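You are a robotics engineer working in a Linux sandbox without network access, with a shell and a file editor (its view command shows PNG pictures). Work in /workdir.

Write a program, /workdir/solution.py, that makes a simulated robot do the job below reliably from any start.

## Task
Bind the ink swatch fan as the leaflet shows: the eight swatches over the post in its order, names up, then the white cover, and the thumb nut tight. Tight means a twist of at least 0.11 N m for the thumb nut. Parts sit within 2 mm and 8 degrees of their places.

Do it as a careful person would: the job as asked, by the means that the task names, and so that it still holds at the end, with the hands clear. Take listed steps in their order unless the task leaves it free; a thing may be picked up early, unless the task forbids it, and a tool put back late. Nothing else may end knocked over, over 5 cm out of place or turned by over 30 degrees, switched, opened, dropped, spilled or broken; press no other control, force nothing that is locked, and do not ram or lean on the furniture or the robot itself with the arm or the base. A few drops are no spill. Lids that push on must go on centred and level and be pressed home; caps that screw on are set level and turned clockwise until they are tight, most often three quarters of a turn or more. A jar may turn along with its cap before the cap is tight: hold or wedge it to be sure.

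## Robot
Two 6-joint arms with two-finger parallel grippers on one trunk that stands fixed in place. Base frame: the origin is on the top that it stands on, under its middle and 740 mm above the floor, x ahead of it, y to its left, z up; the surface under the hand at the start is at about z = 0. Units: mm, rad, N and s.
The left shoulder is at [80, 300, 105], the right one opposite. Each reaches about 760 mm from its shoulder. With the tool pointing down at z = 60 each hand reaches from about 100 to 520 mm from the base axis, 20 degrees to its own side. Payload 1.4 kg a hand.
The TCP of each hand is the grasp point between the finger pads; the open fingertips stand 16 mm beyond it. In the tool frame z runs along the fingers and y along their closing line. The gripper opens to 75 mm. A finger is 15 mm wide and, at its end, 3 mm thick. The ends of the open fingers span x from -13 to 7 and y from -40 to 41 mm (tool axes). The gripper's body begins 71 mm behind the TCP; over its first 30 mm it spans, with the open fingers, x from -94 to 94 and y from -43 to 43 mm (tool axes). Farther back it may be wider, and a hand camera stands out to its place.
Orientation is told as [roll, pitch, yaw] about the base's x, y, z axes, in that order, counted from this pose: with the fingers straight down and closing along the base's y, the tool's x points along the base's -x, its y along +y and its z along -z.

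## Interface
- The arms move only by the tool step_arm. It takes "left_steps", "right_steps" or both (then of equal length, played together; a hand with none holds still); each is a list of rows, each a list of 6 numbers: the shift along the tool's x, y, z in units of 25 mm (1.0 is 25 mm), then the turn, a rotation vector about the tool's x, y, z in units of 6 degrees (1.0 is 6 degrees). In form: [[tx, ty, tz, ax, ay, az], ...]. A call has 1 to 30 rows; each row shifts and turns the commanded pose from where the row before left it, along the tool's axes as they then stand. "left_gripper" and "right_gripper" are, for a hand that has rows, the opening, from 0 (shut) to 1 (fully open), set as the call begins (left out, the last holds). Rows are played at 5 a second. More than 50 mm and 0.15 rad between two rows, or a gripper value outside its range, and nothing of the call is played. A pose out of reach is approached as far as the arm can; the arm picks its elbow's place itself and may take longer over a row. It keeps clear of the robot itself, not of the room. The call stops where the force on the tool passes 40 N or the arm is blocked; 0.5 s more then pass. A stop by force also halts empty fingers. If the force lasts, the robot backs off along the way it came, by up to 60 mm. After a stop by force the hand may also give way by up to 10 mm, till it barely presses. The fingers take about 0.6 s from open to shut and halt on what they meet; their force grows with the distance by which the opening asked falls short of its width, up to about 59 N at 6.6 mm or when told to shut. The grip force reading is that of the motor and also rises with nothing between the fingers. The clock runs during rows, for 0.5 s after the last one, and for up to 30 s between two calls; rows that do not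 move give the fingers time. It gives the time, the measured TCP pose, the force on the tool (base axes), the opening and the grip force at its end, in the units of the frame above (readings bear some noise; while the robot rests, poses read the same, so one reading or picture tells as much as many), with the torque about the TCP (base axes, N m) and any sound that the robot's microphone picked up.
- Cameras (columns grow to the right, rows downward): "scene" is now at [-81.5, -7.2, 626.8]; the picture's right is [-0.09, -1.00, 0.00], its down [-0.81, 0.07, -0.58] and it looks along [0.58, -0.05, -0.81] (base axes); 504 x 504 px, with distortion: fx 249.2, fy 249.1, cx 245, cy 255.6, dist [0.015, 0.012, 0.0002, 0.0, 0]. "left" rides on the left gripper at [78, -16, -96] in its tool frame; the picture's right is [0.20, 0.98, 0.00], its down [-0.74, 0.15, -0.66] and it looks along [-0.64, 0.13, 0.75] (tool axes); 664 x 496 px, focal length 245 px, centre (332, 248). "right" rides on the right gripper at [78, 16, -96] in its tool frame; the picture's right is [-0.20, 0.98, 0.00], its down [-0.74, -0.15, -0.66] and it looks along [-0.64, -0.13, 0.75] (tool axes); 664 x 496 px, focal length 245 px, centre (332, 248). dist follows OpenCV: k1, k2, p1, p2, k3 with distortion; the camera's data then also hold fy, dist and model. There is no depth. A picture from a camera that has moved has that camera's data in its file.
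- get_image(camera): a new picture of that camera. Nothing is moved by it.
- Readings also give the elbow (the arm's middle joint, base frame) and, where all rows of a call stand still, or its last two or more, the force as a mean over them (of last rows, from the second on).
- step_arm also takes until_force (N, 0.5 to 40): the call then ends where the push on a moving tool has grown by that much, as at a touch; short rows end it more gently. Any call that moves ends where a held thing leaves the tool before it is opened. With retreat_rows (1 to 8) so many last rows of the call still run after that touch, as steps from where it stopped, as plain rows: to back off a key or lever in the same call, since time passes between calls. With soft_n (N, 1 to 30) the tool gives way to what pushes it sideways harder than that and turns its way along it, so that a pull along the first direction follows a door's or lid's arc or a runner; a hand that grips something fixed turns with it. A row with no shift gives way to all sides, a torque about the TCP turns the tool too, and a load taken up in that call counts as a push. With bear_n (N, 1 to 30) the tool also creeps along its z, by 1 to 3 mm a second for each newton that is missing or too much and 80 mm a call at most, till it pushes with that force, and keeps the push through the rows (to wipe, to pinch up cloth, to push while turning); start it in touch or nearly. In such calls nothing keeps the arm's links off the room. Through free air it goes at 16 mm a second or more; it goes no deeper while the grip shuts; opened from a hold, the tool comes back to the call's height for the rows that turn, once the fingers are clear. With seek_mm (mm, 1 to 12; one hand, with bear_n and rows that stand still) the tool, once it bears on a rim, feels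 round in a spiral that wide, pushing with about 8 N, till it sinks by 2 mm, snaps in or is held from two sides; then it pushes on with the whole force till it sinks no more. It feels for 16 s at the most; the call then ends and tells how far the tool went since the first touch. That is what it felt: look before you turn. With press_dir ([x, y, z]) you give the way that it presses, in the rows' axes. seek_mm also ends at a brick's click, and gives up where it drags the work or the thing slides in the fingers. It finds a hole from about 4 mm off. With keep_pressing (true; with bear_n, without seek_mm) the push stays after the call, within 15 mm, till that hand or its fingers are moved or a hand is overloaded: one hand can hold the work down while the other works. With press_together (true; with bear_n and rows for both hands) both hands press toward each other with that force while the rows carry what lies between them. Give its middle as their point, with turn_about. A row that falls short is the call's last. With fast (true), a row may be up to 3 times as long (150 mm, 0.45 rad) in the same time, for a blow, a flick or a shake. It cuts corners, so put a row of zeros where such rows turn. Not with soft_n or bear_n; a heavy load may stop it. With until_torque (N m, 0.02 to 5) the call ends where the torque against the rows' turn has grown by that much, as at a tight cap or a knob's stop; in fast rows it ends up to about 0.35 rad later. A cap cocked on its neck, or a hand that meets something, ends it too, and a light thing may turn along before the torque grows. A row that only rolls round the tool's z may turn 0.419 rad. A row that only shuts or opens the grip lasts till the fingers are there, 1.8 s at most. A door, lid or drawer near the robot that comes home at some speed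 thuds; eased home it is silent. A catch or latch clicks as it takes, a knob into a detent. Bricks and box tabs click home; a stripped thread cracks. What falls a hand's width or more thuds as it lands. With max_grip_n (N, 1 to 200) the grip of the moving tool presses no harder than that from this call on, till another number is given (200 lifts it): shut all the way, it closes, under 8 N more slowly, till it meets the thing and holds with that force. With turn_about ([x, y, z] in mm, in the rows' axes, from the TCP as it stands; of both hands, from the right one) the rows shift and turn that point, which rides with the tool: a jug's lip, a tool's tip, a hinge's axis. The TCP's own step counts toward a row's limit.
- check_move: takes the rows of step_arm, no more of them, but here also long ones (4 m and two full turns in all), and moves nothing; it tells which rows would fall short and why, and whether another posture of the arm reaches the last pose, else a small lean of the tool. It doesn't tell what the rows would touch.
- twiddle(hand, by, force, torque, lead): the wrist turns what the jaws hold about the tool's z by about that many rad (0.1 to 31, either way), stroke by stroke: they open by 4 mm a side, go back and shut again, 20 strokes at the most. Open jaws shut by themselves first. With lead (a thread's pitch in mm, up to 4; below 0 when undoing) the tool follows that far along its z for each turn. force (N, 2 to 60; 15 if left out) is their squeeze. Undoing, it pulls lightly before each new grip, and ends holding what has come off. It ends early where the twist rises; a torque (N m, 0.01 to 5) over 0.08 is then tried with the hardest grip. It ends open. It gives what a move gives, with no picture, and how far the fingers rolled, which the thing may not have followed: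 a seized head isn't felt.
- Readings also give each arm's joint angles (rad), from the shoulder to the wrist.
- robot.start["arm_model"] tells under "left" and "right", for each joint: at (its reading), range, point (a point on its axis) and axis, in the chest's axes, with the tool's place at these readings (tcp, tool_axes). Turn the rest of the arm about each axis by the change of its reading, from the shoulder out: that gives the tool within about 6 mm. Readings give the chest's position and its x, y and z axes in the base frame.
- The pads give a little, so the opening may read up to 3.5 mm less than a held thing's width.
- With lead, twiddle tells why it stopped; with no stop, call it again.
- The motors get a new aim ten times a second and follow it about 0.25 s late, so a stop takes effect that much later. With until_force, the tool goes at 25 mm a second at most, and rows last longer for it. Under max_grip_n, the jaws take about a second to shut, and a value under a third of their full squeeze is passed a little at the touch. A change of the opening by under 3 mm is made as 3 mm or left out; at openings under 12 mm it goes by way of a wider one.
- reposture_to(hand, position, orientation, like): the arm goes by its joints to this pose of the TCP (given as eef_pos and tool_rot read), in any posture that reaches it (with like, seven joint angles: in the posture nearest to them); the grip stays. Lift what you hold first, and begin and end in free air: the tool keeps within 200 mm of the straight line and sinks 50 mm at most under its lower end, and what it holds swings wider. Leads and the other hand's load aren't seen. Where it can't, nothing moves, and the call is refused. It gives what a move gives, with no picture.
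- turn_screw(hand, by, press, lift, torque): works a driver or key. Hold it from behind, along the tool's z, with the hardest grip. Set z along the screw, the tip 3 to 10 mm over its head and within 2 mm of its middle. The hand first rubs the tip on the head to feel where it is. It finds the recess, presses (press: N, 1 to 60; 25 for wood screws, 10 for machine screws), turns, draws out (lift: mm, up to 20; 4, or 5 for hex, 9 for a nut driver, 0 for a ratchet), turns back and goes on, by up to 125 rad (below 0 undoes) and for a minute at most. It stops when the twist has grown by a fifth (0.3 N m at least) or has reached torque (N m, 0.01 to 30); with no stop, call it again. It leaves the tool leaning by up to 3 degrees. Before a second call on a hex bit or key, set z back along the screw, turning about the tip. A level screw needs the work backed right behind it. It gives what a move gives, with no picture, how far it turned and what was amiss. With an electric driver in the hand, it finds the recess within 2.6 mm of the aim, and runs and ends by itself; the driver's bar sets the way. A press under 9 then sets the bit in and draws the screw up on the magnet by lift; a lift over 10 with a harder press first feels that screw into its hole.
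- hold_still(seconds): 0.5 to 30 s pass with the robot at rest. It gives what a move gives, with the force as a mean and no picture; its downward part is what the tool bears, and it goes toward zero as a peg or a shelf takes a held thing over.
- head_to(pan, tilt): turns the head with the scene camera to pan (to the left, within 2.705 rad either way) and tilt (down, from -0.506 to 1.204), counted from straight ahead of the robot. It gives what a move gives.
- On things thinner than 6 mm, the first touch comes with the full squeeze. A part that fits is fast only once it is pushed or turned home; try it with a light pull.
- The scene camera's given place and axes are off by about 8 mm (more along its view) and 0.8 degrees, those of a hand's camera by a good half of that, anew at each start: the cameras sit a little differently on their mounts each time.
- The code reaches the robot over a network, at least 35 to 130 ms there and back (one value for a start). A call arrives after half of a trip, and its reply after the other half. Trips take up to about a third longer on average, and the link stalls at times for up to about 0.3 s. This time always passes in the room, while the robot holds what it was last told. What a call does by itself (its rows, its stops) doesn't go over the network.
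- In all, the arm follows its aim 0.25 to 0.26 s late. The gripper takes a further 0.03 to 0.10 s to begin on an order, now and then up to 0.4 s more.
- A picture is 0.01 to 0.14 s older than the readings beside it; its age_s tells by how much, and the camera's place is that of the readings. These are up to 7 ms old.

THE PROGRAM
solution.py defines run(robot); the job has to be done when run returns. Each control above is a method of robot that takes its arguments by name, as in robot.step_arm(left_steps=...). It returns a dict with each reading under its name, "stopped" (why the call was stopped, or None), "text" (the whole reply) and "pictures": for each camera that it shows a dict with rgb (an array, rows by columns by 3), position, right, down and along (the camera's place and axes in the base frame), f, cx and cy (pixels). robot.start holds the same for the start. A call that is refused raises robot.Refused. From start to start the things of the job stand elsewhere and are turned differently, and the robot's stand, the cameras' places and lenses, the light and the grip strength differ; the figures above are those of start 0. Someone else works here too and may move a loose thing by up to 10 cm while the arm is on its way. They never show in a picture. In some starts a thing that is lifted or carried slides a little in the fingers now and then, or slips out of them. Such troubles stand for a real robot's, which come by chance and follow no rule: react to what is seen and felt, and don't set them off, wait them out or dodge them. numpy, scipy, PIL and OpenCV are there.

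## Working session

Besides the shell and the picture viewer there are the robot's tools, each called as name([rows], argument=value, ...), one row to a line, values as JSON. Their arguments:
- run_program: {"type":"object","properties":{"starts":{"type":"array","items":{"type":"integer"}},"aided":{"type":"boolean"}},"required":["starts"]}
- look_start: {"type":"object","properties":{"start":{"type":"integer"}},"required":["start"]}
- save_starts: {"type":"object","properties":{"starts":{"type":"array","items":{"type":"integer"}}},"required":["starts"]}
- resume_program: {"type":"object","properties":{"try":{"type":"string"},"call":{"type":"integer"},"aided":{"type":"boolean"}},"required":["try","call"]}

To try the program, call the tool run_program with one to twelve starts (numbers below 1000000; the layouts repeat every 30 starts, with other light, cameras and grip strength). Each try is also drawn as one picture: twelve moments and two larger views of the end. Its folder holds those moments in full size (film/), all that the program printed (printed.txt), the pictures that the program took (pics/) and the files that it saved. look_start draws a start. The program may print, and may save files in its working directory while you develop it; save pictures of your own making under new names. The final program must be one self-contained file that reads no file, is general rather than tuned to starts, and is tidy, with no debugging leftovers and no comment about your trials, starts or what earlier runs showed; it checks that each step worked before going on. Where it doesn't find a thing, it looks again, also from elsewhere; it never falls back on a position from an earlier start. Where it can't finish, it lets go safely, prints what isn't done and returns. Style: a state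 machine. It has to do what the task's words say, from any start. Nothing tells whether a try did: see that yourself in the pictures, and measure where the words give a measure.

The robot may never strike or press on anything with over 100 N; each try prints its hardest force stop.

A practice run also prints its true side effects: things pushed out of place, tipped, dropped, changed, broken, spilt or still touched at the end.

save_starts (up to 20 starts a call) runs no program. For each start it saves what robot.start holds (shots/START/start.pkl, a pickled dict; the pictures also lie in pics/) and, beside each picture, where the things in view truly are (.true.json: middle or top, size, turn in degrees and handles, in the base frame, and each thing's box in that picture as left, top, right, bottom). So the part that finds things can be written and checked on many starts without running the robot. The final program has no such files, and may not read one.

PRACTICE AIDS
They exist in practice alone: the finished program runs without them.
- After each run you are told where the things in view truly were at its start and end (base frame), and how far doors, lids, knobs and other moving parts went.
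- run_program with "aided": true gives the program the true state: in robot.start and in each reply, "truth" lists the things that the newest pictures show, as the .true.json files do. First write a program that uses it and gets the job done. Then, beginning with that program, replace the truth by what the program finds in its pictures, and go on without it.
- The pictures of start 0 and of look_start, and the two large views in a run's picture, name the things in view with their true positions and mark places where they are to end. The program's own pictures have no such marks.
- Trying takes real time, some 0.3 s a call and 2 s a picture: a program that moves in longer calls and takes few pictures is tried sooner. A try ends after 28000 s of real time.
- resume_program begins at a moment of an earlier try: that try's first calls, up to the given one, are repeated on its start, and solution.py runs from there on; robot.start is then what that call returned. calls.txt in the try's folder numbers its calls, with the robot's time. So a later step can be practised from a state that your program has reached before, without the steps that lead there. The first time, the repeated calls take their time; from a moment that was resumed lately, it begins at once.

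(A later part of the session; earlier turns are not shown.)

View /workdir/view/z.png

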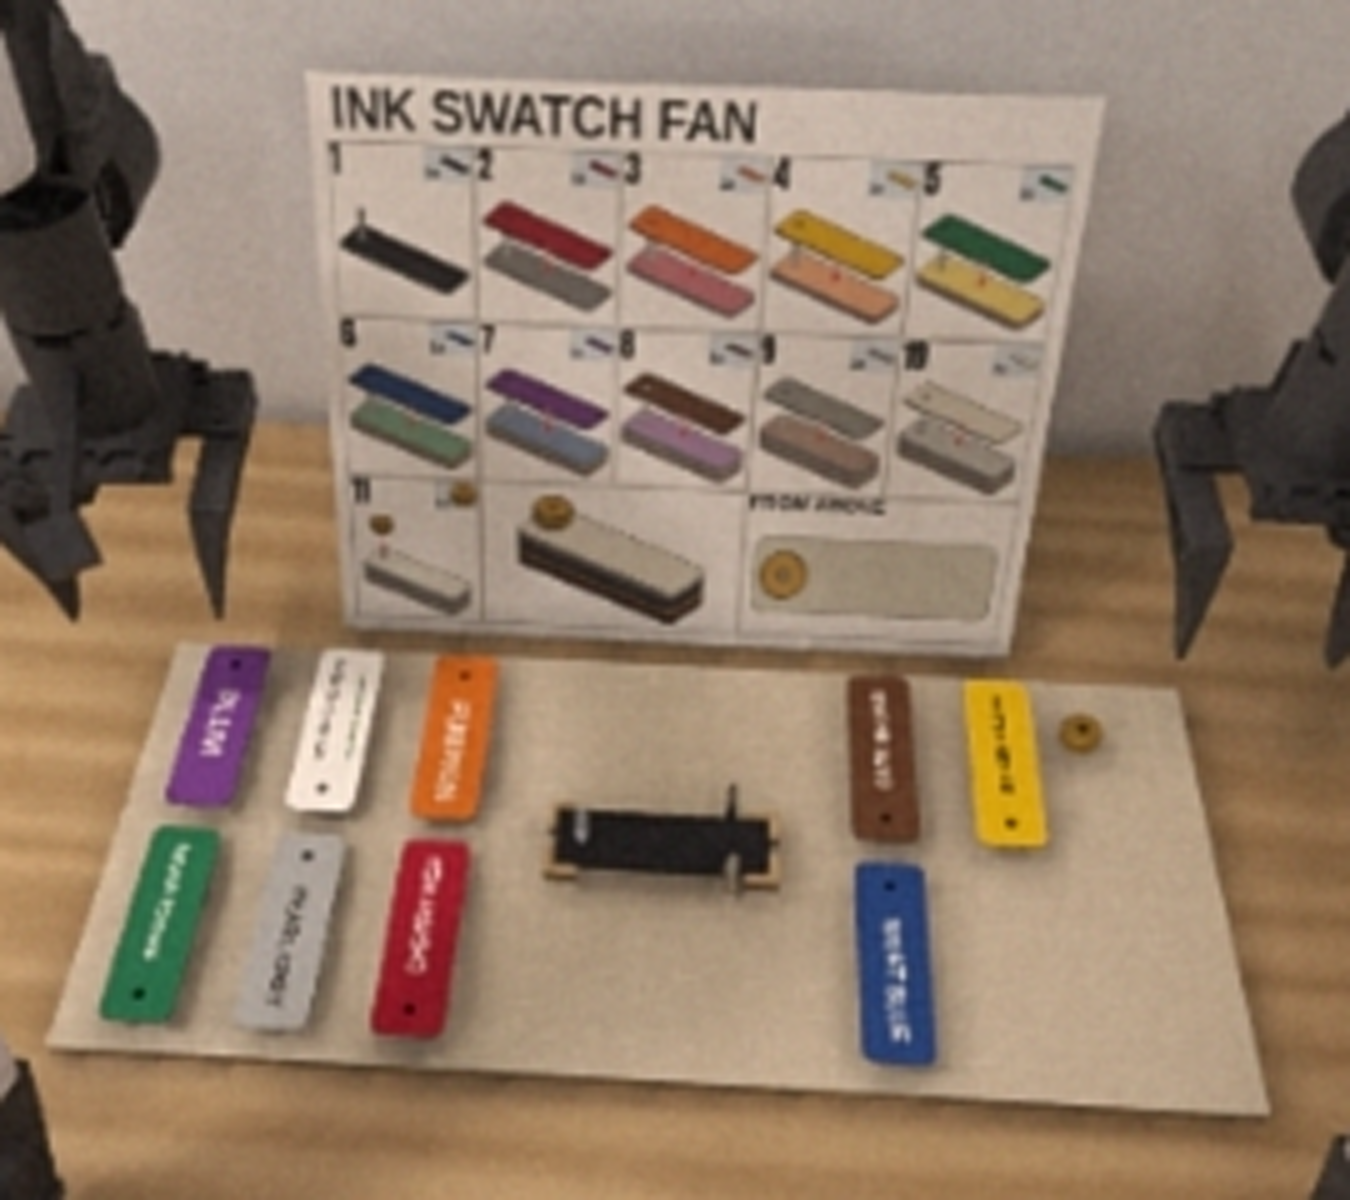

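View /workdir/view/m12.png

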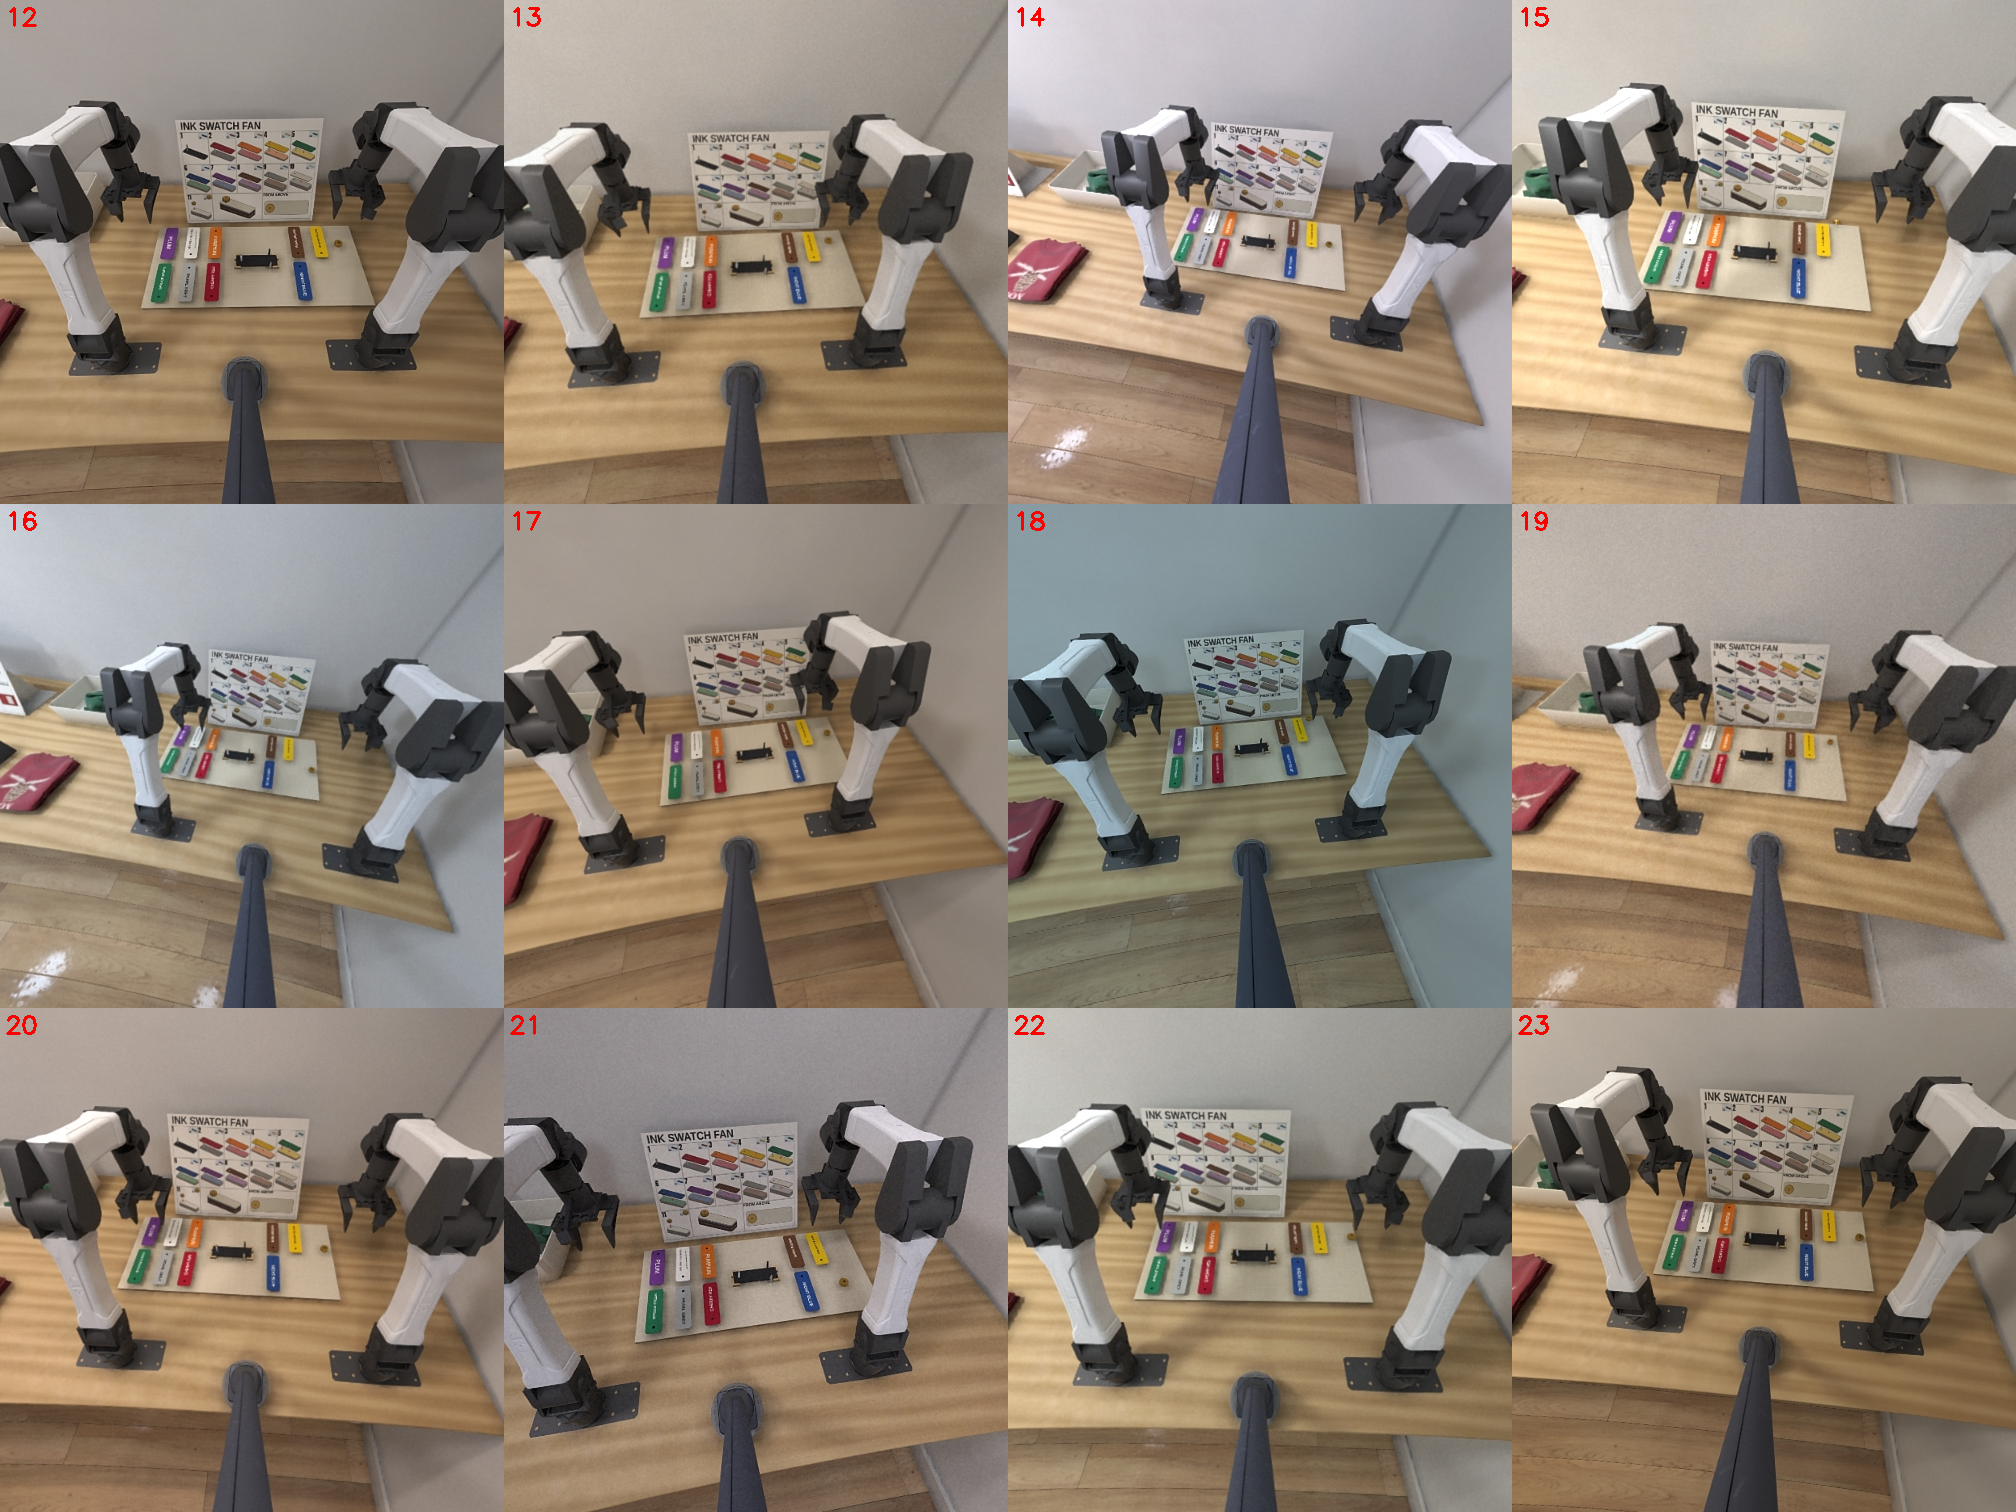

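```bash
cd /workdir; python3 - <<'E'
import json
for i in range(30):
    t=json.load(open(f'shots/{i}/pics/000_scene.true.json'))['things']
    d={x['name']:x for x in t}
    n=d['thumb nut'];b=d['fan back cover']['centre'];l=d['leaflet']
    print(i,n['centre'][0]-b[0],n['centre'][1]-b[1],n['foot_top_z'],n['tilt'],'leaf',l['centre'][0]-b[0],l['centre'][1]-b[1],l['size'])
E
cat > solution.py <<'E'
import numpy as np, pickle, time
from scipy.spatial.transform import Rotation as Rot
R0=np.diag([-1.,1,-1])
def rot(rpy): return Rot.from_euler('xyz',rpy).as_matrix()@R0
LOG=[]
def run(robot):
    last=robot.start
    def pose(h,r): return np.array(r[h+'_eef_pos']),rot(r[h+'_tool_rot'])
    cmd={h:pose(h,last) for h in('left','right')}
    def show(tag,h,r):
        p,R=pose(h,r); c=cmd[h]
        print(tag,h,'t',r['time_s'],'p',p,'err',np.round(p-c[0],1),'rerr',np.round(np.degrees(Rot.from_matrix(R@c[1].T).as_rotvec()),2),'F',r[h+'_ft_force'],r['stopped'],list(r.get('pictures',{})))
        LOG.append((tag,r))
    def move(h,p,rpy,n=None,**kw):
        p0,Ra=cmd[h]; Rb=rot(rpy); p=np.array(p,float)
        rv=Rot.from_matrix(Ra.T@Rb).as_rotvec()
        n=n or int(max(1,np.ceil(np.linalg.norm(p-p0)/30),np.ceil(np.linalg.norm(rv)/0.13)))
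        rows=[];R=Ra
        for i in range(n):
            rows.append(list(R.T@(p-p0)/n/25)+list(np.degrees(rv/n)/6)); R=R@Rot.from_rotvec(rv/n).as_matrix()
        r=robot.step_arm(**{h+'_steps':rows},**kw); cmd[h]=(p,Rb); show('move',h,r); return r
    def pic(h):
        r=robot.get_image(camera=h); LOG.append(('pic',r)); return r
    h='left'
    r=move(h,cmd[h][0],last['left_tool_rot']); print(r['text']); print(r.keys())
    for k in range(3): move(h,cmd[h][0],last['left_tool_rot'])
    move(h,[330,200,130],[0,0,0]); r=pic(h); print(r['text'],r.keys())
    move(h,[330,40,130],[0,0,0]); pic(h)
    move(h,[330,40,85],[0,0,0]); pic(h)
    move(h,[320,10,85],[0,0,-np.pi/2]); pic(h)
    move(h,[320,30,130],[0,0,-np.pi/2]); pic(h)
    move(h,[300,30,130],[0,0,0])
    for k in range(6): move(h,cmd[h][0]+[1,0,0],[0,0,0])
    for k in range(6): move(h,cmd[h][0]+[-1,0,0],[0,0,0])
    for k in range(6): move(h,cmd[h][0]+[0,1,0],[0,0,0])
    for k in range(6): move(h,cmd[h][0]+[0,-1,0],[0,0,0])
    for k in range(6): move(h,cmd[h][0]+[0,0,-1],[0,0,0])
    for k in range(6): move(h,cmd[h][0]+[0,0,1],[0,0,0])
    move(h,[200,40,90],[0,-0.9,0]); pic(h)
    move(h,[300,300,150],[0,0,0])
    h='right'
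    move(h,[330,-100,130],[0,0,0]); pic(h)
    move(h,[320,0,85],[0,0,np.pi/2]); pic(h)
    move(h,[320,50,85],[0,0,np.pi/2]); pic(h)
    pic('scene')
    pickle.dump(LOG,open('log.pkl','wb'))
E
```

```text
0 69.0 -247.0 [10.0, 23.0] 0 leaf 258.0 89.0 [420.0, 193.0, 265.0]
1 45.0 -277.0 [10.0, 23.0] 0 leaf 252.0 12.0 [420.0, 193.0, 265.0]
2 93.0 -243.0 [10.0, 23.0] 0 leaf 260.0 0.0 [420.0, 193.0, 265.0]
3 18.0 -281.0 [10.0, 23.0] 0 leaf 261.0 15.0 [420.0, 193.0, 265.0]
4 -42.0 -294.0 [10.0, 23.0] 0 leaf 263.0 -17.0 [420.0, 193.0, 265.0]
5 -32.0 -262.0 [10.0, 23.0] 0 leaf 260.0 0.0 [420.0, 193.0, 265.0]
6 -69.0 -37.0 [10.0, 23.0] 0 leaf 263.0 27.0 [420.0, 193.0, 265.0]
7 -82.0 -282.0 [10.0, 23.0] 0 leaf 260.0 0.0 [420.0, 193.0, 265.0]
8 114.0 -271.0 [10.0, 23.0] 0 leaf 259.0 11.0 [420.0, 193.0, 265.0]
9 -65.0 -43.0 [10.0, 23.0] 0 leaf 265.0 2.0 [420.0, 193.0, 265.0]
10 17.0 -268.0 [10.0, 23.0] 0 leaf 266.0 13.0 [420.0, 193.0, 265.0]
11 108.0 -281.0 [10.0, 23.0] 0 leaf 258.0 12.0 [420.0, 193.0, 265.0]
12 60.0 -255.0 [10.0, 23.0] 0 leaf 262.0 16.0 [420.0, 193.0, 265.0]
13 90.0 -258.0 [10.0, 23.0] 0 leaf 258.0 -37.0 [420.0, 193.0, 265.0]
14 32.0 -259.0 [10.0, 23.0] 0 leaf 253.0 9.0 [420.0, 193.0, 265.0]
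15 148.0 -242.0 [-6.0, 28.0] 48 leaf 260.0 0.0 [420.0, 193.0, 265.0]
16 -21.0 -286.0 [10.0, 23.0] 0 leaf 263.0 -31.0 [420.0, 193.0, 265.0]
17 54.0 -279.0 [10.0, 23.0] 0 leaf 263.0 -26.0 [420.0, 193.0, 265.0]
18 123.0 -246.0 [10.0, 23.0] 0 leaf 255.0 -15.0 [420.0, 193.0, 265.0]
19 97.0 -278.0 [10.0, 23.0] 0 leaf 260.0 -13.0 [420.0, 193.0, 265.0]
20 30.0 -285.0 [10.0, 23.0] 0 leaf 260.0 0.0 [420.0, 193.0, 265.0]
21 -58.0 -232.0 [10.0, 23.0] 0 leaf 267.0 44.0 [420.0, 193.0, 265.0]
22 74.0 -293.0 [10.0, 23.0] 0 leaf 267.0 111.0 [420.0, 193.0, 265.0]
23 31.0 -286.0 [10.0, 23.0] 0 leaf 260.0 0.0 [420.0, 193.0, 265.0]
24 -91.0 -280.0 [10.0, 23.0] 0 leaf 262.0 17.0 [420.0, 193.0, 265.0]
25 -52.0 -286.0 [10.0, 23.0] 0 leaf 263.0 -67.0 [420.0, 193.0, 265.0]
26 95.0 -246.0 [10.0, 23.0] 0 leaf 268.0 34.0 [420.0, 193.0, 265.0]
27 -66.0 -252.0 [10.0, 23.0] 0 leaf 264.0 22.0 [420.0, 193.0, 265.0]
28 -67.0 -18.0 [10.0, 23.0] 0 leaf 260.0 8.0 [420.0, 193.0, 265.0]
29 -70.0 -32.0 [10.0, 23.0] 0 leaf 255.0 20.0 [420.0, 193.0, 265.0]
```

run_program(starts=[2], aided=true)

```text
start 2: the program ran to its end; ended at 53 s after 61 calls; force stops 0; side effects: none; picture: runs/003_start2/film.png
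truly, at the start (base frame, mm): red swatch middle [252.0, 135.0, 20.0], turned 0.0 degrees; orange swatch middle [388.0, 135.0, 20.0], turned -180.0 degrees; yellow swatch middle [388.0, -185.0, 20.0], turned 0.0 degrees; green swatch middle [252.0, 275.0, 20.0], turned 0.0 degrees; blue swatch middle [252.0, -115.0, 20.0], turned -180.0 degrees; purple swatch middle [388.0, 275.0, 20.0], turned -180.0 degrees; brown swatch middle [388.0, -115.0, 20.0], turned 0.0 degrees; grey swatch middle [252.0, 205.0, 20.0], turned -180.0 degrees; fan front cover middle [388.0, 205.0, 21.0], turned 0.0 degrees; thumb nut middle [413.0, -233.0, 17.0], turned 114.0 degrees; fan back cover middle [320.0, 10.0, 32.0], turned -90.0 degrees; beige project board middle [320.0, 10.0, 23.0], turned -90.0 degrees; leaflet middle [580.0, 10.0, 133.0], turned -90.0 degrees; green t-shirt middle [521.0, 698.0, 34.0], its own corners (two of the hem, then the upper outer ends) [[489.0, 687.0, 13.0], [515.0, 680.0, 5.0], [579.0, 612.0, 5.0], [494.0, 798.0, 6.0]], the middle of its top edge [565.0, 715.0, 6.0], 21% lying open; shirt basket middle [520.0, 700.0, 43.0], turned -90.0 degrees
truly, at the end (base frame, mm): red swatch middle [252.0, 135.0, 20.0], turned 0.0 degrees; orange swatch middle [388.0, 135.0, 20.0], turned -180.0 degrees; yellow swatch middle [388.0, -185.0, 20.0], turned 0.0 degrees; green swatch middle [252.0, 275.0, 20.0], turned 0.0 degrees; blue swatch middle [252.0, -115.0, 20.0], turned -180.0 degrees; purple swatch middle [388.0, 275.0, 20.0], turned -180.0 degrees; brown swatch middle [388.0, -115.0, 20.0], turned 0.0 degrees; grey swatch middle [252.0, 205.0, 20.0], turned -180.0 degrees; fan front cover middle [388.0, 205.0, 21.0], turned 0.0 degrees; thumb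 nut middle [413.0, -233.0, 17.0], turned 114.0 degrees; fan back cover middle [320.0, 10.0, 32.0], turned -90.0 degrees; beige project board middle [320.0, 10.0, 23.0], turned -90.0 degrees; leaflet middle [580.0, 10.0, 133.0], turned -90.0 degrees
9 -3.6] rerr [0.51 0.52 0.17] F [0.8, -1.7, -0.1] None []
move left t 29.8 p [299.1  33.8 126.9] err [-0.9 -0.2 -3.1] rerr [0.4  0.4  0.17] F [1.7, -2.3, 0.7] None []
move left t 30.6 p [298.7  33.5 126.8] err [-1.3  0.5 -3.2] rerr [0.52 0.4  0.11] F [-0.8, 0.6, -1.3] None []
move left t 31.3 p [298.7  32.7 127.4] err [-1.3  0.7 -2.6] rerr [ 0.4   0.29 -0.  ] F [-0.6, 2.2, -2.5] None []
move left t 32.1 p [299.3  31.9 128.9] err [-0.7  0.9 -1.1] rerr [ 0.17  0.11 -0.  ] F [-0.9, 0.2, -0.7] None []
move left t 32.8 p [299.8  31.1 130.1] err [-0.2  1.1  0.1] rerr [0. 0. 0.] F [-3.1, 3.0, -2.3] None []
move left t 33.6 p [299.8  30.9 130.1] err [-0.2  0.9  1.1] rerr [ 0.   -0.11  0.  ] F [-1.5, 0.8, 0.8] None []
move left t 34.3 p [300.   30.6 130. ] err [0.  0.6 2. ] rerr [-0.11 -0.11 -0.11] F [0.4, -0.5, 0.6] None []
move left t 35.1 p [300.6  30.5 129.3] err [0.6 0.5 2.3] rerr [-0.11 -0.23 -0.  ] F [1.6, -0.9, 0.8] None []
move left t 35.8 p [300.6  30.4 128.4] err [0.6 0.4 2.4] rerr [-0.11 -0.23 -0.  ] F [1.1, -2.4, 2.7] None []
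move left t 36.6 p [301.   30.6 127.8] err [1.  0.6 2.8] rerr [-0.11 -0.23 -0.  ] F [0.4, -1.0, 2.1] None []
move left t 37.3 p [300.7  30.3 125.6] err [0.7 0.3 1.6] rerr [-0.11 -0.23 -0.  ] F [0.2, -1.4, 1.2] None []
move left t 38.1 p [300.6  30.6 125.6] err [0.6 0.6 0.6] rerr [-0.11 -0.11 -0.  ] F [-1.0, 0.0, -0.2] None []
move left t 38.8 p [299.8  30.5 125.8] err [-0.2  0.5 -0.2] rerr [ 0.    0.   -0.11] F [-3.7, 4.3, -2.7] None []
move left t 39.6 p [300.   31.  126.4] err [ 0.   1.  -0.6] rerr [0.11 0.   0.  ] F [-2.6, 2.6, -1.5] None []
move left t 40.3 p [299.8  31.2 126.5] err [-0.2  1.2 -1.5] rerr [ 0.11 -0.   -0.11] F [-2.2, 2.0, -1.4] None []
move left t 41.1 p [299.5  31.2 128.4] err [-0.5  1.2 -0.6] rerr [0.11 0.   0.  ] F [-0.7, 0.7, -1.0] None []
move left t 41.8 p [299.6  31.2 128.3] err [-0.4  1.2 -1.7] rerr [0.11 0.   0.  ] F [-1.6, 1.1, -2.0] None []
move left t 43.8 p [200.   37.5  90.4] err [ 0.  -2.5  0.4] rerr [-0.11  0.29 -0.13] F [1.1, 0.2, 0.9] None []
move left t 46.4 p [297.7 298.9 149.9] err [-2.3 -1.1 -0.1] rerr [ 0.29 -0.4   0.29] F [-2.8, -0.7, -2.5] None []
move right t 48.3 p [ 330.1 -101.   133. ] err [ 0.1 -1.   3. ] rerr [ 0.29 -0.23  0.23] F [-4.1, -3.2, -1.6] None []
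move right t 51.7 p [320.1  -3.   86.2] err [ 0.1 -3.   1.2] rerr [ 0.17 -0.   -0.5 ] F [-4.6, -6.0, -2.4] None []
move right t 52.7 p [319.3  48.1  87. ] err [-0.7 -1.9  2. ] rerr [0.52 0.   0.13] F [-6.2, -9.8, -2.8] None []
```

```bash
cd /workdir; ls runs/003_start2 runs/003_start2/pics; head -c 5500 runs/003_start2/printed.txt; head -20 runs/003_start2/calls.txt | cut -c1-200
```

```text
runs/003_start2:
calls.txt
film
film.png
log.pkl
pics
printed.txt
solution.py

runs/003_start2/pics:
000_left.json
000_left.png
000_right.json
000_right.png
000_scene.json
000_scene.png
006_left.json
006_left.png
009_left.json
009_left.png
011_left.json
011_left.png
013_left.json
013_left.png
016_left.json
016_left.png
061_left.json
061_left.png
064_right.json
064_right.png
067_right.json
067_right.png
069_right.json
069_right.png
070_scene.json
070_scene.png
move left t 0.8 p [396.5 295.4 115.2] err [ 0.1 -0.2  0. ] rerr [0. 0. 0.] F [0.1, 0.4, 0.0] None []
time_s: 0.8
left_eef_pos: [396.5, 295.4, 115.2]
left_tool_rot: [-0.007, 0.019, 0.0]
left_ft_force: [0.1, 0.4, 0.0]
left_mean force: [0.06, -0.08, -0.27]
left_torque: [-0.02, -0.03, 0.02]
left_width: 74.9
left_grasp_force: 0.0
left_joint angles: [0.009, 0.442, 0.0, 1.325, 1.393, 1.564, 0.009]
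left_elbow: [193.2, 299.1, 343.9]
right_eef_pos: [397.1, -295.4, 120.5]
right_tool_rot: [0.007, 0.03, 0.0]
right_ft_force: [-0.6, 0.3, -0.3]
right_mean force: [-0.04, 0.17, 0.02]
right_torque: [0.01, 0.0, 0.01]
right_width: 74.9
right_grasp_force: 0.1
right_joint angles: [0.009, 0.457, 0.0, 1.285, 1.429, 1.564, 0.009]
right_elbow: [196.1, -299.1, 341.9]
left joints allow a turn about the tool's z of: [2.094, -2.094]
chest position: [0.0, 0.2, 105.0]
chest axes: [[1.0, 0.0, 0.0], [0.0, 1.0, 0.0], [0.0, 0.0, 1.0]]
head pan, tilt: [0.063, 1.014]
dict_keys(['stopped', 'text', 'time_s', 'left_eef_pos', 'left_tool_rot', 'left_ft_force', 'left_mean force', 'left_torque', 'left_width', 'left_grasp_force', 'left_joint angles', 'left_elbow', 'right_eef_pos', 'right_tool_rot', 'right_ft_force', 'right_mean force', 'right_torque', 'right_width', 'right_grasp_force', 'right_joint angles', 'right_elbow', "left joints allow a turn about the tool's z of", 'chest position', 'chest axes', 'head pan, tilt', 'truth', 'pictures'])
move left t 1.5 p [396.5 295.4 115.2] err [ 0.1 -0.2  0. ] rerr [0. 0. 0.] F [-1.2, 0.4, 0.0] None []
move left t 2.3 p [396.5 295.4 115.2] err [ 0.1 -0.2  0. ] rerr [0. 0. 0.] F [-0.7, 0.7, 0.2] None []
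move left t 3.0 p [396.5 295.4 115.2] err [ 0.1 -0.2  0. ] rerr [0. 0. 0.] F [0.0, 0.2, 0.7] None []
move left t 4.4 p [332.8 200.8 127. ] err [ 2.8  0.8 -3. ] rerr [ 0.    0.69 -0.4 ] F [4.2, -0.8, 2.1] None []
taken dict_keys(['stopped', 'text', 'taken', 'truth', 'pictures'])
move left t 6.2 p [329.4  41.4 130.6] err [-0.6  1.4  0.6] rerr [-0.46  0.23  0.  ] F [-4.5, 4.4, -2.8] None []
move left t 7.2 p [331.5  38.8  89. ] err [ 1.5 -1.2  4. ] rerr [-0.57  0.11  0.  ] F [1.5, -0.6, 1.2] None []
move left t 10.4 p [320.9  11.7  81.2] err [ 0.9  1.7 -3.8] rerr [0.51 0.29 0.62] F [3.4, -4.3, 0.9] None []
move left t 11.4 p [318.1  30.  122.5] err [-1.9  0.  -7.5] rerr [0.69 0.52 0.22] F [-0.5, -0.6, -2.1] None []
move left t 14.6 p [300.3  29.  127.4] err [ 0.3 -1.  -2.6] rerr [ 0.29  0.17 -0.63] F [3.3, -3.7, 2.5] None []
move left t 15.3 p [300.3  29.1 127.3] err [-0.7 -0.9 -2.7] rerr [ 0.29  0.28 -0.63] F [2.7, -2.6, 1.0] None []
move left t 16.1 p [300.6  29.4 127.3] err [-1.4 -0.6 -2.7] rerr [ 0.29  0.29 -0.52] F [0.2, -0.2, -0.9] None []
move left t 16.9 p [301.6  29.6 127.9] err [-1.4 -0.4 -2.1] rerr [ 0.17  0.23 -0.4 ] F [-0.6, 0.1, -0.6] None []
move left t 17.6 p [302.3  29.4 128.9] err [-1.7 -0.6 -1.1] rerr [ 0.11 -0.   -0.29] F [-1.6, 1.0, -0.5] None []
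move left t 18.4 p [302.8  29.6 128.9] err [-2.2 -0.4 -1.1] rerr [ 0.11 -0.   -0.29] F [-2.7, 1.3, -1.8] None []
move left t 19.1 p [303.5  29.8 128.8] err [-2.5 -0.2 -1.2] rerr [ 0.11 -0.   -0.23] F [-2.7, 2.1, -1.7] None []
move left t 19.9 p [303.5  29.8 128.8] err [-1.5 -0.2 -1.2] rerr [ 0.    0.   -0.23] F [-1.8, 1.6, -1.8] None []
move left t 20.6 p [303.4  29.7 128.9] err [-0.6 -0.3 -1.1] rerr [-0.   -0.11 -0.23] F [1.4, -1.0, 1.5] None []
move left t 21.4 p [303.3  29.7 128.9] err [ 0.3 -0.3 -1.1] rerr [ 0.    0.   -0.23] F [1.7, -2.6, 0.4] None []
move left t 22.1 p [302.4  30.2 128. ] err [ 0.4  0.2 -2. ] rerr [ 0.17  0.17 -0.11] F [3.8, -2.5, 1.1] None []
move left t 22.9 p [301.7  29.7 127.8] err [ 0.7 -0.3 -2.2] rerr [ 0.17  0.17 -0.11] F [1.6, -1.5, 0.9] None []
move left t 23.6 p [300.9  29.5 127.7] err [ 0.9 -0.5 -2.3] rerr [ 0.29  0.17 -0.12] F [3.4, -2.9, 1.0] None []
move left t 24.4 p [300.3  30.9 126.7] err [ 0.3 -0.1 -3.3] rerr [ 0.52  0.4  -0.  ] F [1.6, -1.1, -0.2] None []
move left t 25.1 p [300.8  31.1 126.6] err [ 0.8 -0.9 -3.4] rerr [ 0.4  0.4 -0. ] F [3.6, -3.8, 0.8] None []
move left t 25.9 p [300.6  31.2 127.2] err [ 0.6 -1.8 -2.8] rerr [ 0.4   0.29 -0.  ] F [3.2, -2.3, 0.8] None []
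move left t 26.6 p [299.8  32.6 126.7] err [-0.2 -1.4 -3.3] rerr [0.52 0.4  0.11] F [1.5, -2.9, 1.2] None []
move left t 27.4 p [299.5  33.1 126.5] err [-0.5 -1.9 -3.5] rerr [0.52 0.4  0.11] F [3.0, -2.6, 1.2] None []
move left t 28.1 p [298.7  34.  126.4] err [-1.3 -2.  -3.6] rerr [0.52 0.52 0.11] F [3.1, -4.5, 1.1] None []
move left t 28.9 p [298.7  34.1 126.4] err [-1.3 -0.9 -3.6] rerr [0.51 0.52 0.17] F [0.8, -1.7, -0.1] None []
move left t 29.8 p [299.1  33.8 126.9] err [-0.9 -0.2 -3.1] rerr [0.4  0.4  0.17] F [1.7, -2.3, 0.7] None []
move left t 30.6 p [298.7  33.5 126.8] err [-1.3  0.5 -3.2] rerr [0.52 0.4  0.11] F [-0.8, 0.6, -1.3] None []
move left t 31.3 p [298.7  32.7 127.4] err [-1.3  0.7 -2.6] rerr [ 0.4   0.29 -0.  ] F [-0.6, 2.2, -2.5] None []
move left t 32.1 p [299.3  31.9 128.9] err [-0.7  0.9 -1.1] rerr [ 0.17  0.11 -0.  ] F [-0.9, 0.2, -0.7] None []
move left t 32.8 p [299.8  31.1 130.1] err [-0.2  1.1  0.1] rerr [0. 0. 0.] F [-3.1, 3.0, -2.3] None []
move left t 33.6 p [299.8  30.9 130.1] err [-0.2  0.9  1.1] rerr [ 0.   -0.11  0.  ] F [-1.5, 0.8, 0.8] None []
move left t 34.3 p [300.   30.6 130. ] err [0.  0.6 2. ] rerr [-0.11 -0.11 -0.11] F [0.4, -0.5, 0.6] None []
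move left t 35.1 p [300.6  30.5 129.3] err [0.6 0.5 2.3] rerr [-0.11 -0.23 -0.  ] F [1.6, -0.9, 0.8] None []
move left t 35.8 p [300.6  30.4 128.4] err1 0.8 s step_arm
2 1.5 s step_arm
3 2.3 s step_arm
4 3.0 s step_arm
5 4.4 s step_arm
6 4.4 s get_image
7 6.2 s step_arm
8 6.2 s get_image
9 7.2 s step_arm
10 7.2 s get_image
11 10.4 s step_arm
12 10.4 s get_image
13 11.4 s step_arm
14 11.4 s get_image
15 14.6 s step_arm
16 15.3 s step_arm
17 16.1 s step_arm
18 16.9 s step_arm
19 17.6 s step_arm
20 18.4 s step_arm
```

```bash
cd /workdir; cat > dev/tile.py <<'E'
import sys,cv2,numpy as np
# usage: tile.py out cols scale files...
out,cols,sc=sys.argv[1],int(sys.argv[2]),float(sys.argv[3])
ims=[]
for f in sys.argv[4:]:
    crop=None
    if '@' in f: f,c=f.split('@'); crop=[int(x) for x in c.split(',')]
    im=cv2.imread(f)
    if crop: im=im[crop[1]:crop[3],crop[0]:crop[2]]
    im=cv2.resize(im,None,fx=sc,fy=sc,interpolation=cv2.INTER_CUBIC if sc>1 else cv2.INTER_AREA)
    cv2.putText(im,f.split('/')[-1][:-4],(3,14),0,0.5,(0,0,255),1); ims.append(im)
H=max(i.shape[0] for i in ims);W=max(i.shape[1] for i in ims)
ims=[cv2.copyMakeBorder(i,0,H-i.shape[0],0,W-i.shape[1],0) for i in ims]
while len(ims)%cols: ims.append(np.zeros_like(ims[0]))
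cv2.imwrite(out,np.vstack([np.hstack(ims[i:i+cols]) for i in range(0,len(ims),cols)]))
E
P=runs/003_start2/pics; python3 dev/tile.py view/t.png 3 1 $P/0{06,09,11,13,16,61}_left.png $P/0{64,67,69}_right.png
```

```text
(no output)
```

View /workdir/view/t.png

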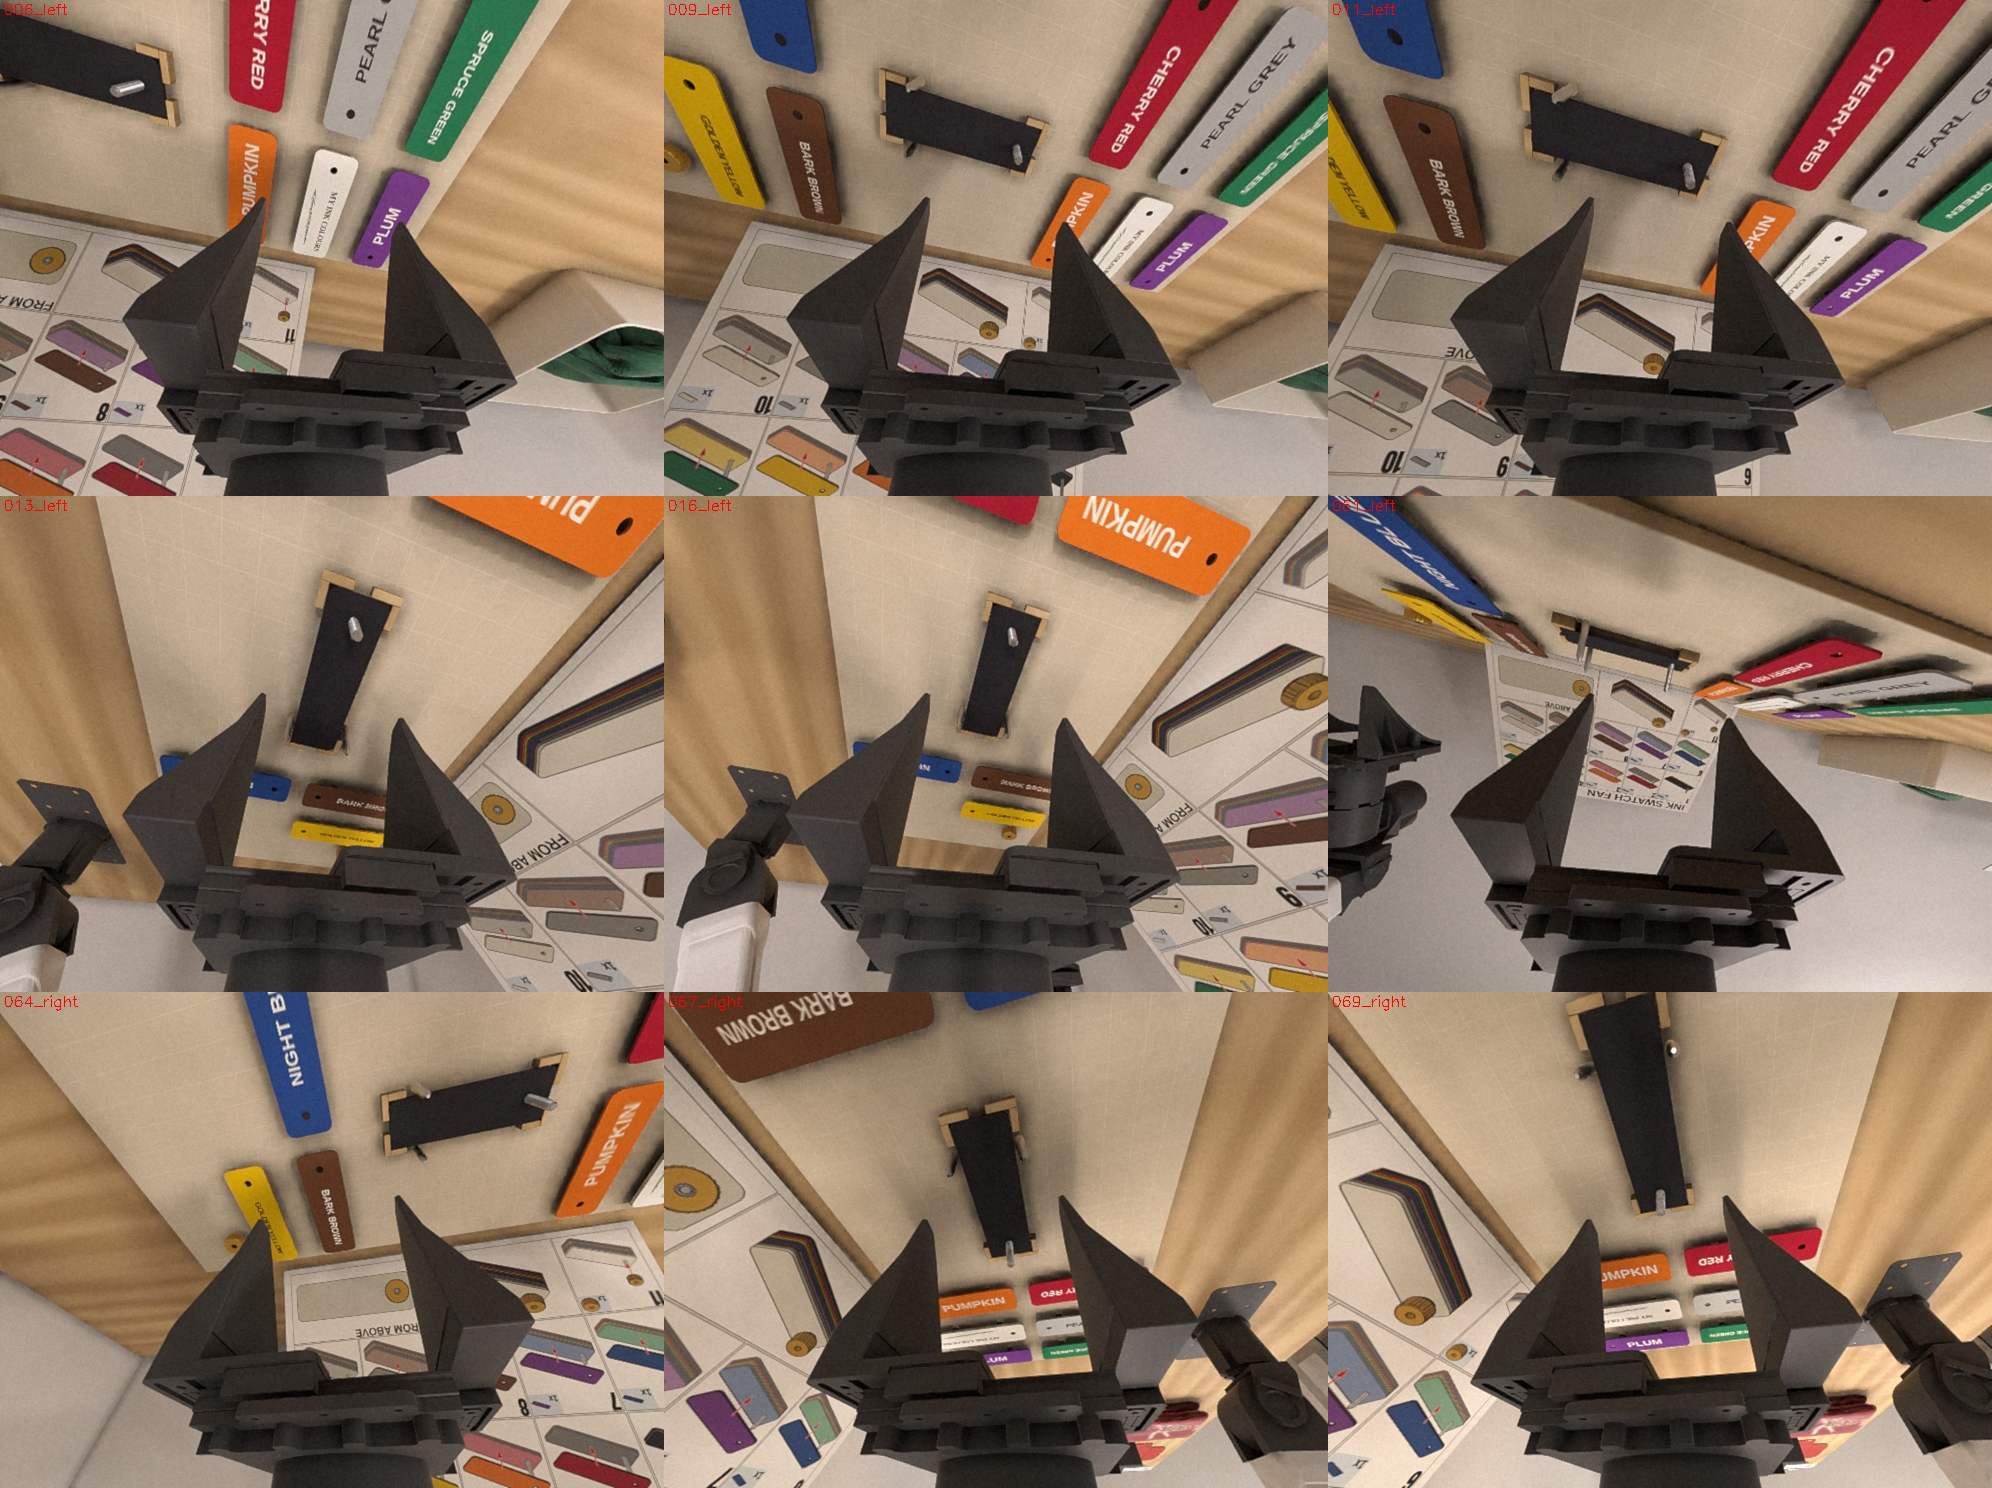

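```bash
cd /workdir; P=runs/003_start2/pics; python3 dev/tile.py view/t.png 3 3.2 $P/013_left.png@250,60,450,280 $P/069_right.png@210,0,410,240 $P/006_left.png@0,0,200,200 $P/061_left.png@200,80,400,220 $P/061_left.png@380,110,580,230 $P/013_left.png@464,0,664,110
cat > dev/kin.py <<'E'
import numpy as np, pickle
from scipy.spatial.transform import Rotation as Rot
R0=np.diag([-1.,1,-1])
def rot(rpy): return Rot.from_euler('xyz',rpy).as_matrix()@R0
def rv2m(v):
    t=np.linalg.norm(v)
    if t<1e-12: return np.eye(3)
    k=v/t;K=np.array([[0,-k[2],k[1]],[k[2],0,-k[0]],[-k[1],k[0],0]])
    return np.eye(3)+np.sin(t)*K+(1-np.cos(t))*K@K
J=[0,1,3,4,5,6]
class Arm:
    def __init__(s,start,h):
        m=start['arm_model'][h]; c=np.array(start['chest position'])
        s.q0=np.array(m['at'])[J]; s.rng=np.array(m['range'])[J]; s.pt=np.array(m['point'])[J]+c
        s.ax=np.array(m['axis'])[J]; s.ax/=np.linalg.norm(s.ax,axis=1)[:,None]
        s.p0=np.array(m['tcp'])+c; u,_,v=np.linalg.svd(np.array(m['tool_axes']).T); s.R0=u@v
    def fk(s,q):
        R=np.eye(3);t=np.zeros(3);P=[];A=[]
        for i in range(6):
            P.append(R@s.pt[i]+t);A.append(R@s.ax[i])
            Ri=rv2m(s.ax[i]*(q[i]-s.q0[i])); t=t+R@(s.pt[i]-Ri@s.pt[i]); R=R@Ri
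        return R@s.p0+t,R@s.R0,np.array(P),np.array(A)
    def ik(s,p,R,q=None):
        if q is None:
            q=s.q0.copy(); w=p-240*R[:,2]-44*R[:,0]
            yaw=np.arctan2(w[1]-s.pt[0][1],w[0]-s.pt[0][0]); q[0]=yaw*s.ax[0][2]
            ty=np.arctan2(-R[0,1],R[1,1]); q[5]=((ty-yaw+np.pi)%(2*np.pi)-np.pi)*np.sign(s.ax[5][2])
        for it in range(40):
            pp,RR,P,A=s.fk(q); e=np.r_[p-pp,200*Rot.from_matrix(R@RR.T).as_rotvec()]
            if np.linalg.norm(e)<0.05: break
            Jm=np.r_[np.cross(A,pp-P).T,200*A.T]
            d=np.linalg.solve(Jm.T@Jm+4*np.eye(6),Jm.T@e); q=q+d*min(1,0.4/np.abs(d).max())
        else: return q,-1
        return q,min((q-s.rng[:,0]).min(),(s.rng[:,1]-q).min())
E
cat > dev/reach.py <<'E'
import sys; sys.path.insert(0,'dev')
from kin import *
import json
st=pickle.load(open('shots/0/start.pkl','rb'))
arms={h:Arm(st,h) for h in('left','right')}
L=pickle.load(open('runs/003_start2/log.pkl','rb'))
e=[]
for tag,r in L:
    if tag=='move':
        for h in arms:
            p,R,_,_=arms[h].fk(np.array(r[h+'_joint angles'])[J]); e.append(np.linalg.norm(p-r[h+'_eef_pos']))
print('fk err',np.max(e))
rel={'red':(-68,125,0),'orange':(68,125,180),'yellow':(68,-195,0),'green':(-68,265,0),'blue':(-68,-125,180),'purple':(68,265,180),'brown':(68,-125,0),'grey':(-68,195,180),'cover':(68,195,0)}
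lay=[(270,-90),(320,-90),(270,-40),(370,-40),(320,10),(270,60),(370,60),(370,110)]
def grasp(x,y,yaw,side,pitch,z,off=0):
    a=np.radians(yaw); ty=a+(0 if side>0 else np.pi)
    R=Rot.from_euler('z',ty).as_matrix()@Rot.from_euler('y',np.radians(pitch)).as_matrix()@R0
    return np.array([x+off*np.cos(a),y+off*np.sin(a),z])-12*R[:,2],R
for b in lay:
    print(b)
    for n,(dx,dy,yaw) in rel.items():
        o=[]
        for h in arms:
            for side in(1,-1):
                ok=[]
                for pitch in range(-50,51,10):
                    m=1
                    for (x,y,a,z) in[(b[0],b[1],-90,20),(b[0],b[1],-90,60),(b[0]+dx,b[1]+dy,yaw,20),(b[0]+dx,b[1]+dy,yaw,60)]:
                        m=min(m,arms[h].ik(*grasp(x,y,a,side,pitch,z))[1])
                        if m<0.04: break
                    if m>=0.04: ok.append(pitch)
                if ok: o.append(f"{h[0]}{'+' if side>0 else '-'}[{ok[0]}..{ok[-1]}]")
        print('  ',n,*o,end=';')
    print()
E
python3 dev/reach.py
```

```text
fk err 0.8944646729602128
(270, -90)
   red l+[-50..-10] r-[-10..20];   orange r-[-50..0];   yellow;   green l+[-50..-10] r-[10..20];   blue r+[30..50] r-[-50..20];   purple r+[30..50] r-[-50..-40];   brown;   grey r+[30..50] r-[-50..10];   cover l+[-50..-10] r-[20..20];
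(320, -90)
   red l+[-50..-10] r-[0..20];   orange r-[-50..-10];   yellow;   green l+[-50..-10] r-[10..20];   blue r-[-50..20];   purple r-[-50..-50];   brown;   grey r+[20..50] r-[-50..0];   cover l+[-50..-10];
(270, -40)
   red l+[-50..0] r-[-20..10];   orange r-[-50..-10];   yellow;   green l+[-50..0];   blue r-[-50..10];   purple;   brown l+[-50..-40];   grey r-[-50..-10];   cover l+[-50..0];
(370, -40)
   red l+[-50..-10];   orange r-[-50..-30];   yellow;   green l+[-50..-10];   blue r-[-50..0];   purple;   brown l+[-50..-50];   grey r+[40..50] r-[-50..-30];   cover l+[-50..-10];
(320, 10)
   red l+[-50..0] r-[0..0];   orange r-[-50..-30];   yellow l+[-50..-50];   green l+[-50..0];   blue l+[0..0] r-[-50..0];   purple;   brown l+[-50..-30];   grey r-[-50..-50];   cover l+[-50..0];
(270, 60)
   red l+[-50..20];   orange r-[-50..-50];   yellow l+[-50..-30];   green l+[-50..20];   blue l+[-20..20] r-[-50..0];   purple;   brown l+[-50..-10];   grey;   cover l+[-50..20];
(370, 60)
   red l+[-50..10];   orange;   yellow l+[-50..-40];   green l+[-50..10];   blue l+[10..10] r-[-50..-10];   purple;   brown l+[-50..-30];   grey l-[20..20];   cover l+[-50..0];
(370, 110)
   red l+[-50..20];   orange l-[0..0];   yellow l+[-50..-30];   green l+[-50..20];   blue l+[20..20] l-[0..10] r-[-50..-20];   purple l-[0..0];   brown l+[-50..-20];   grey l-[0..20];   cover l+[-50..0];
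```

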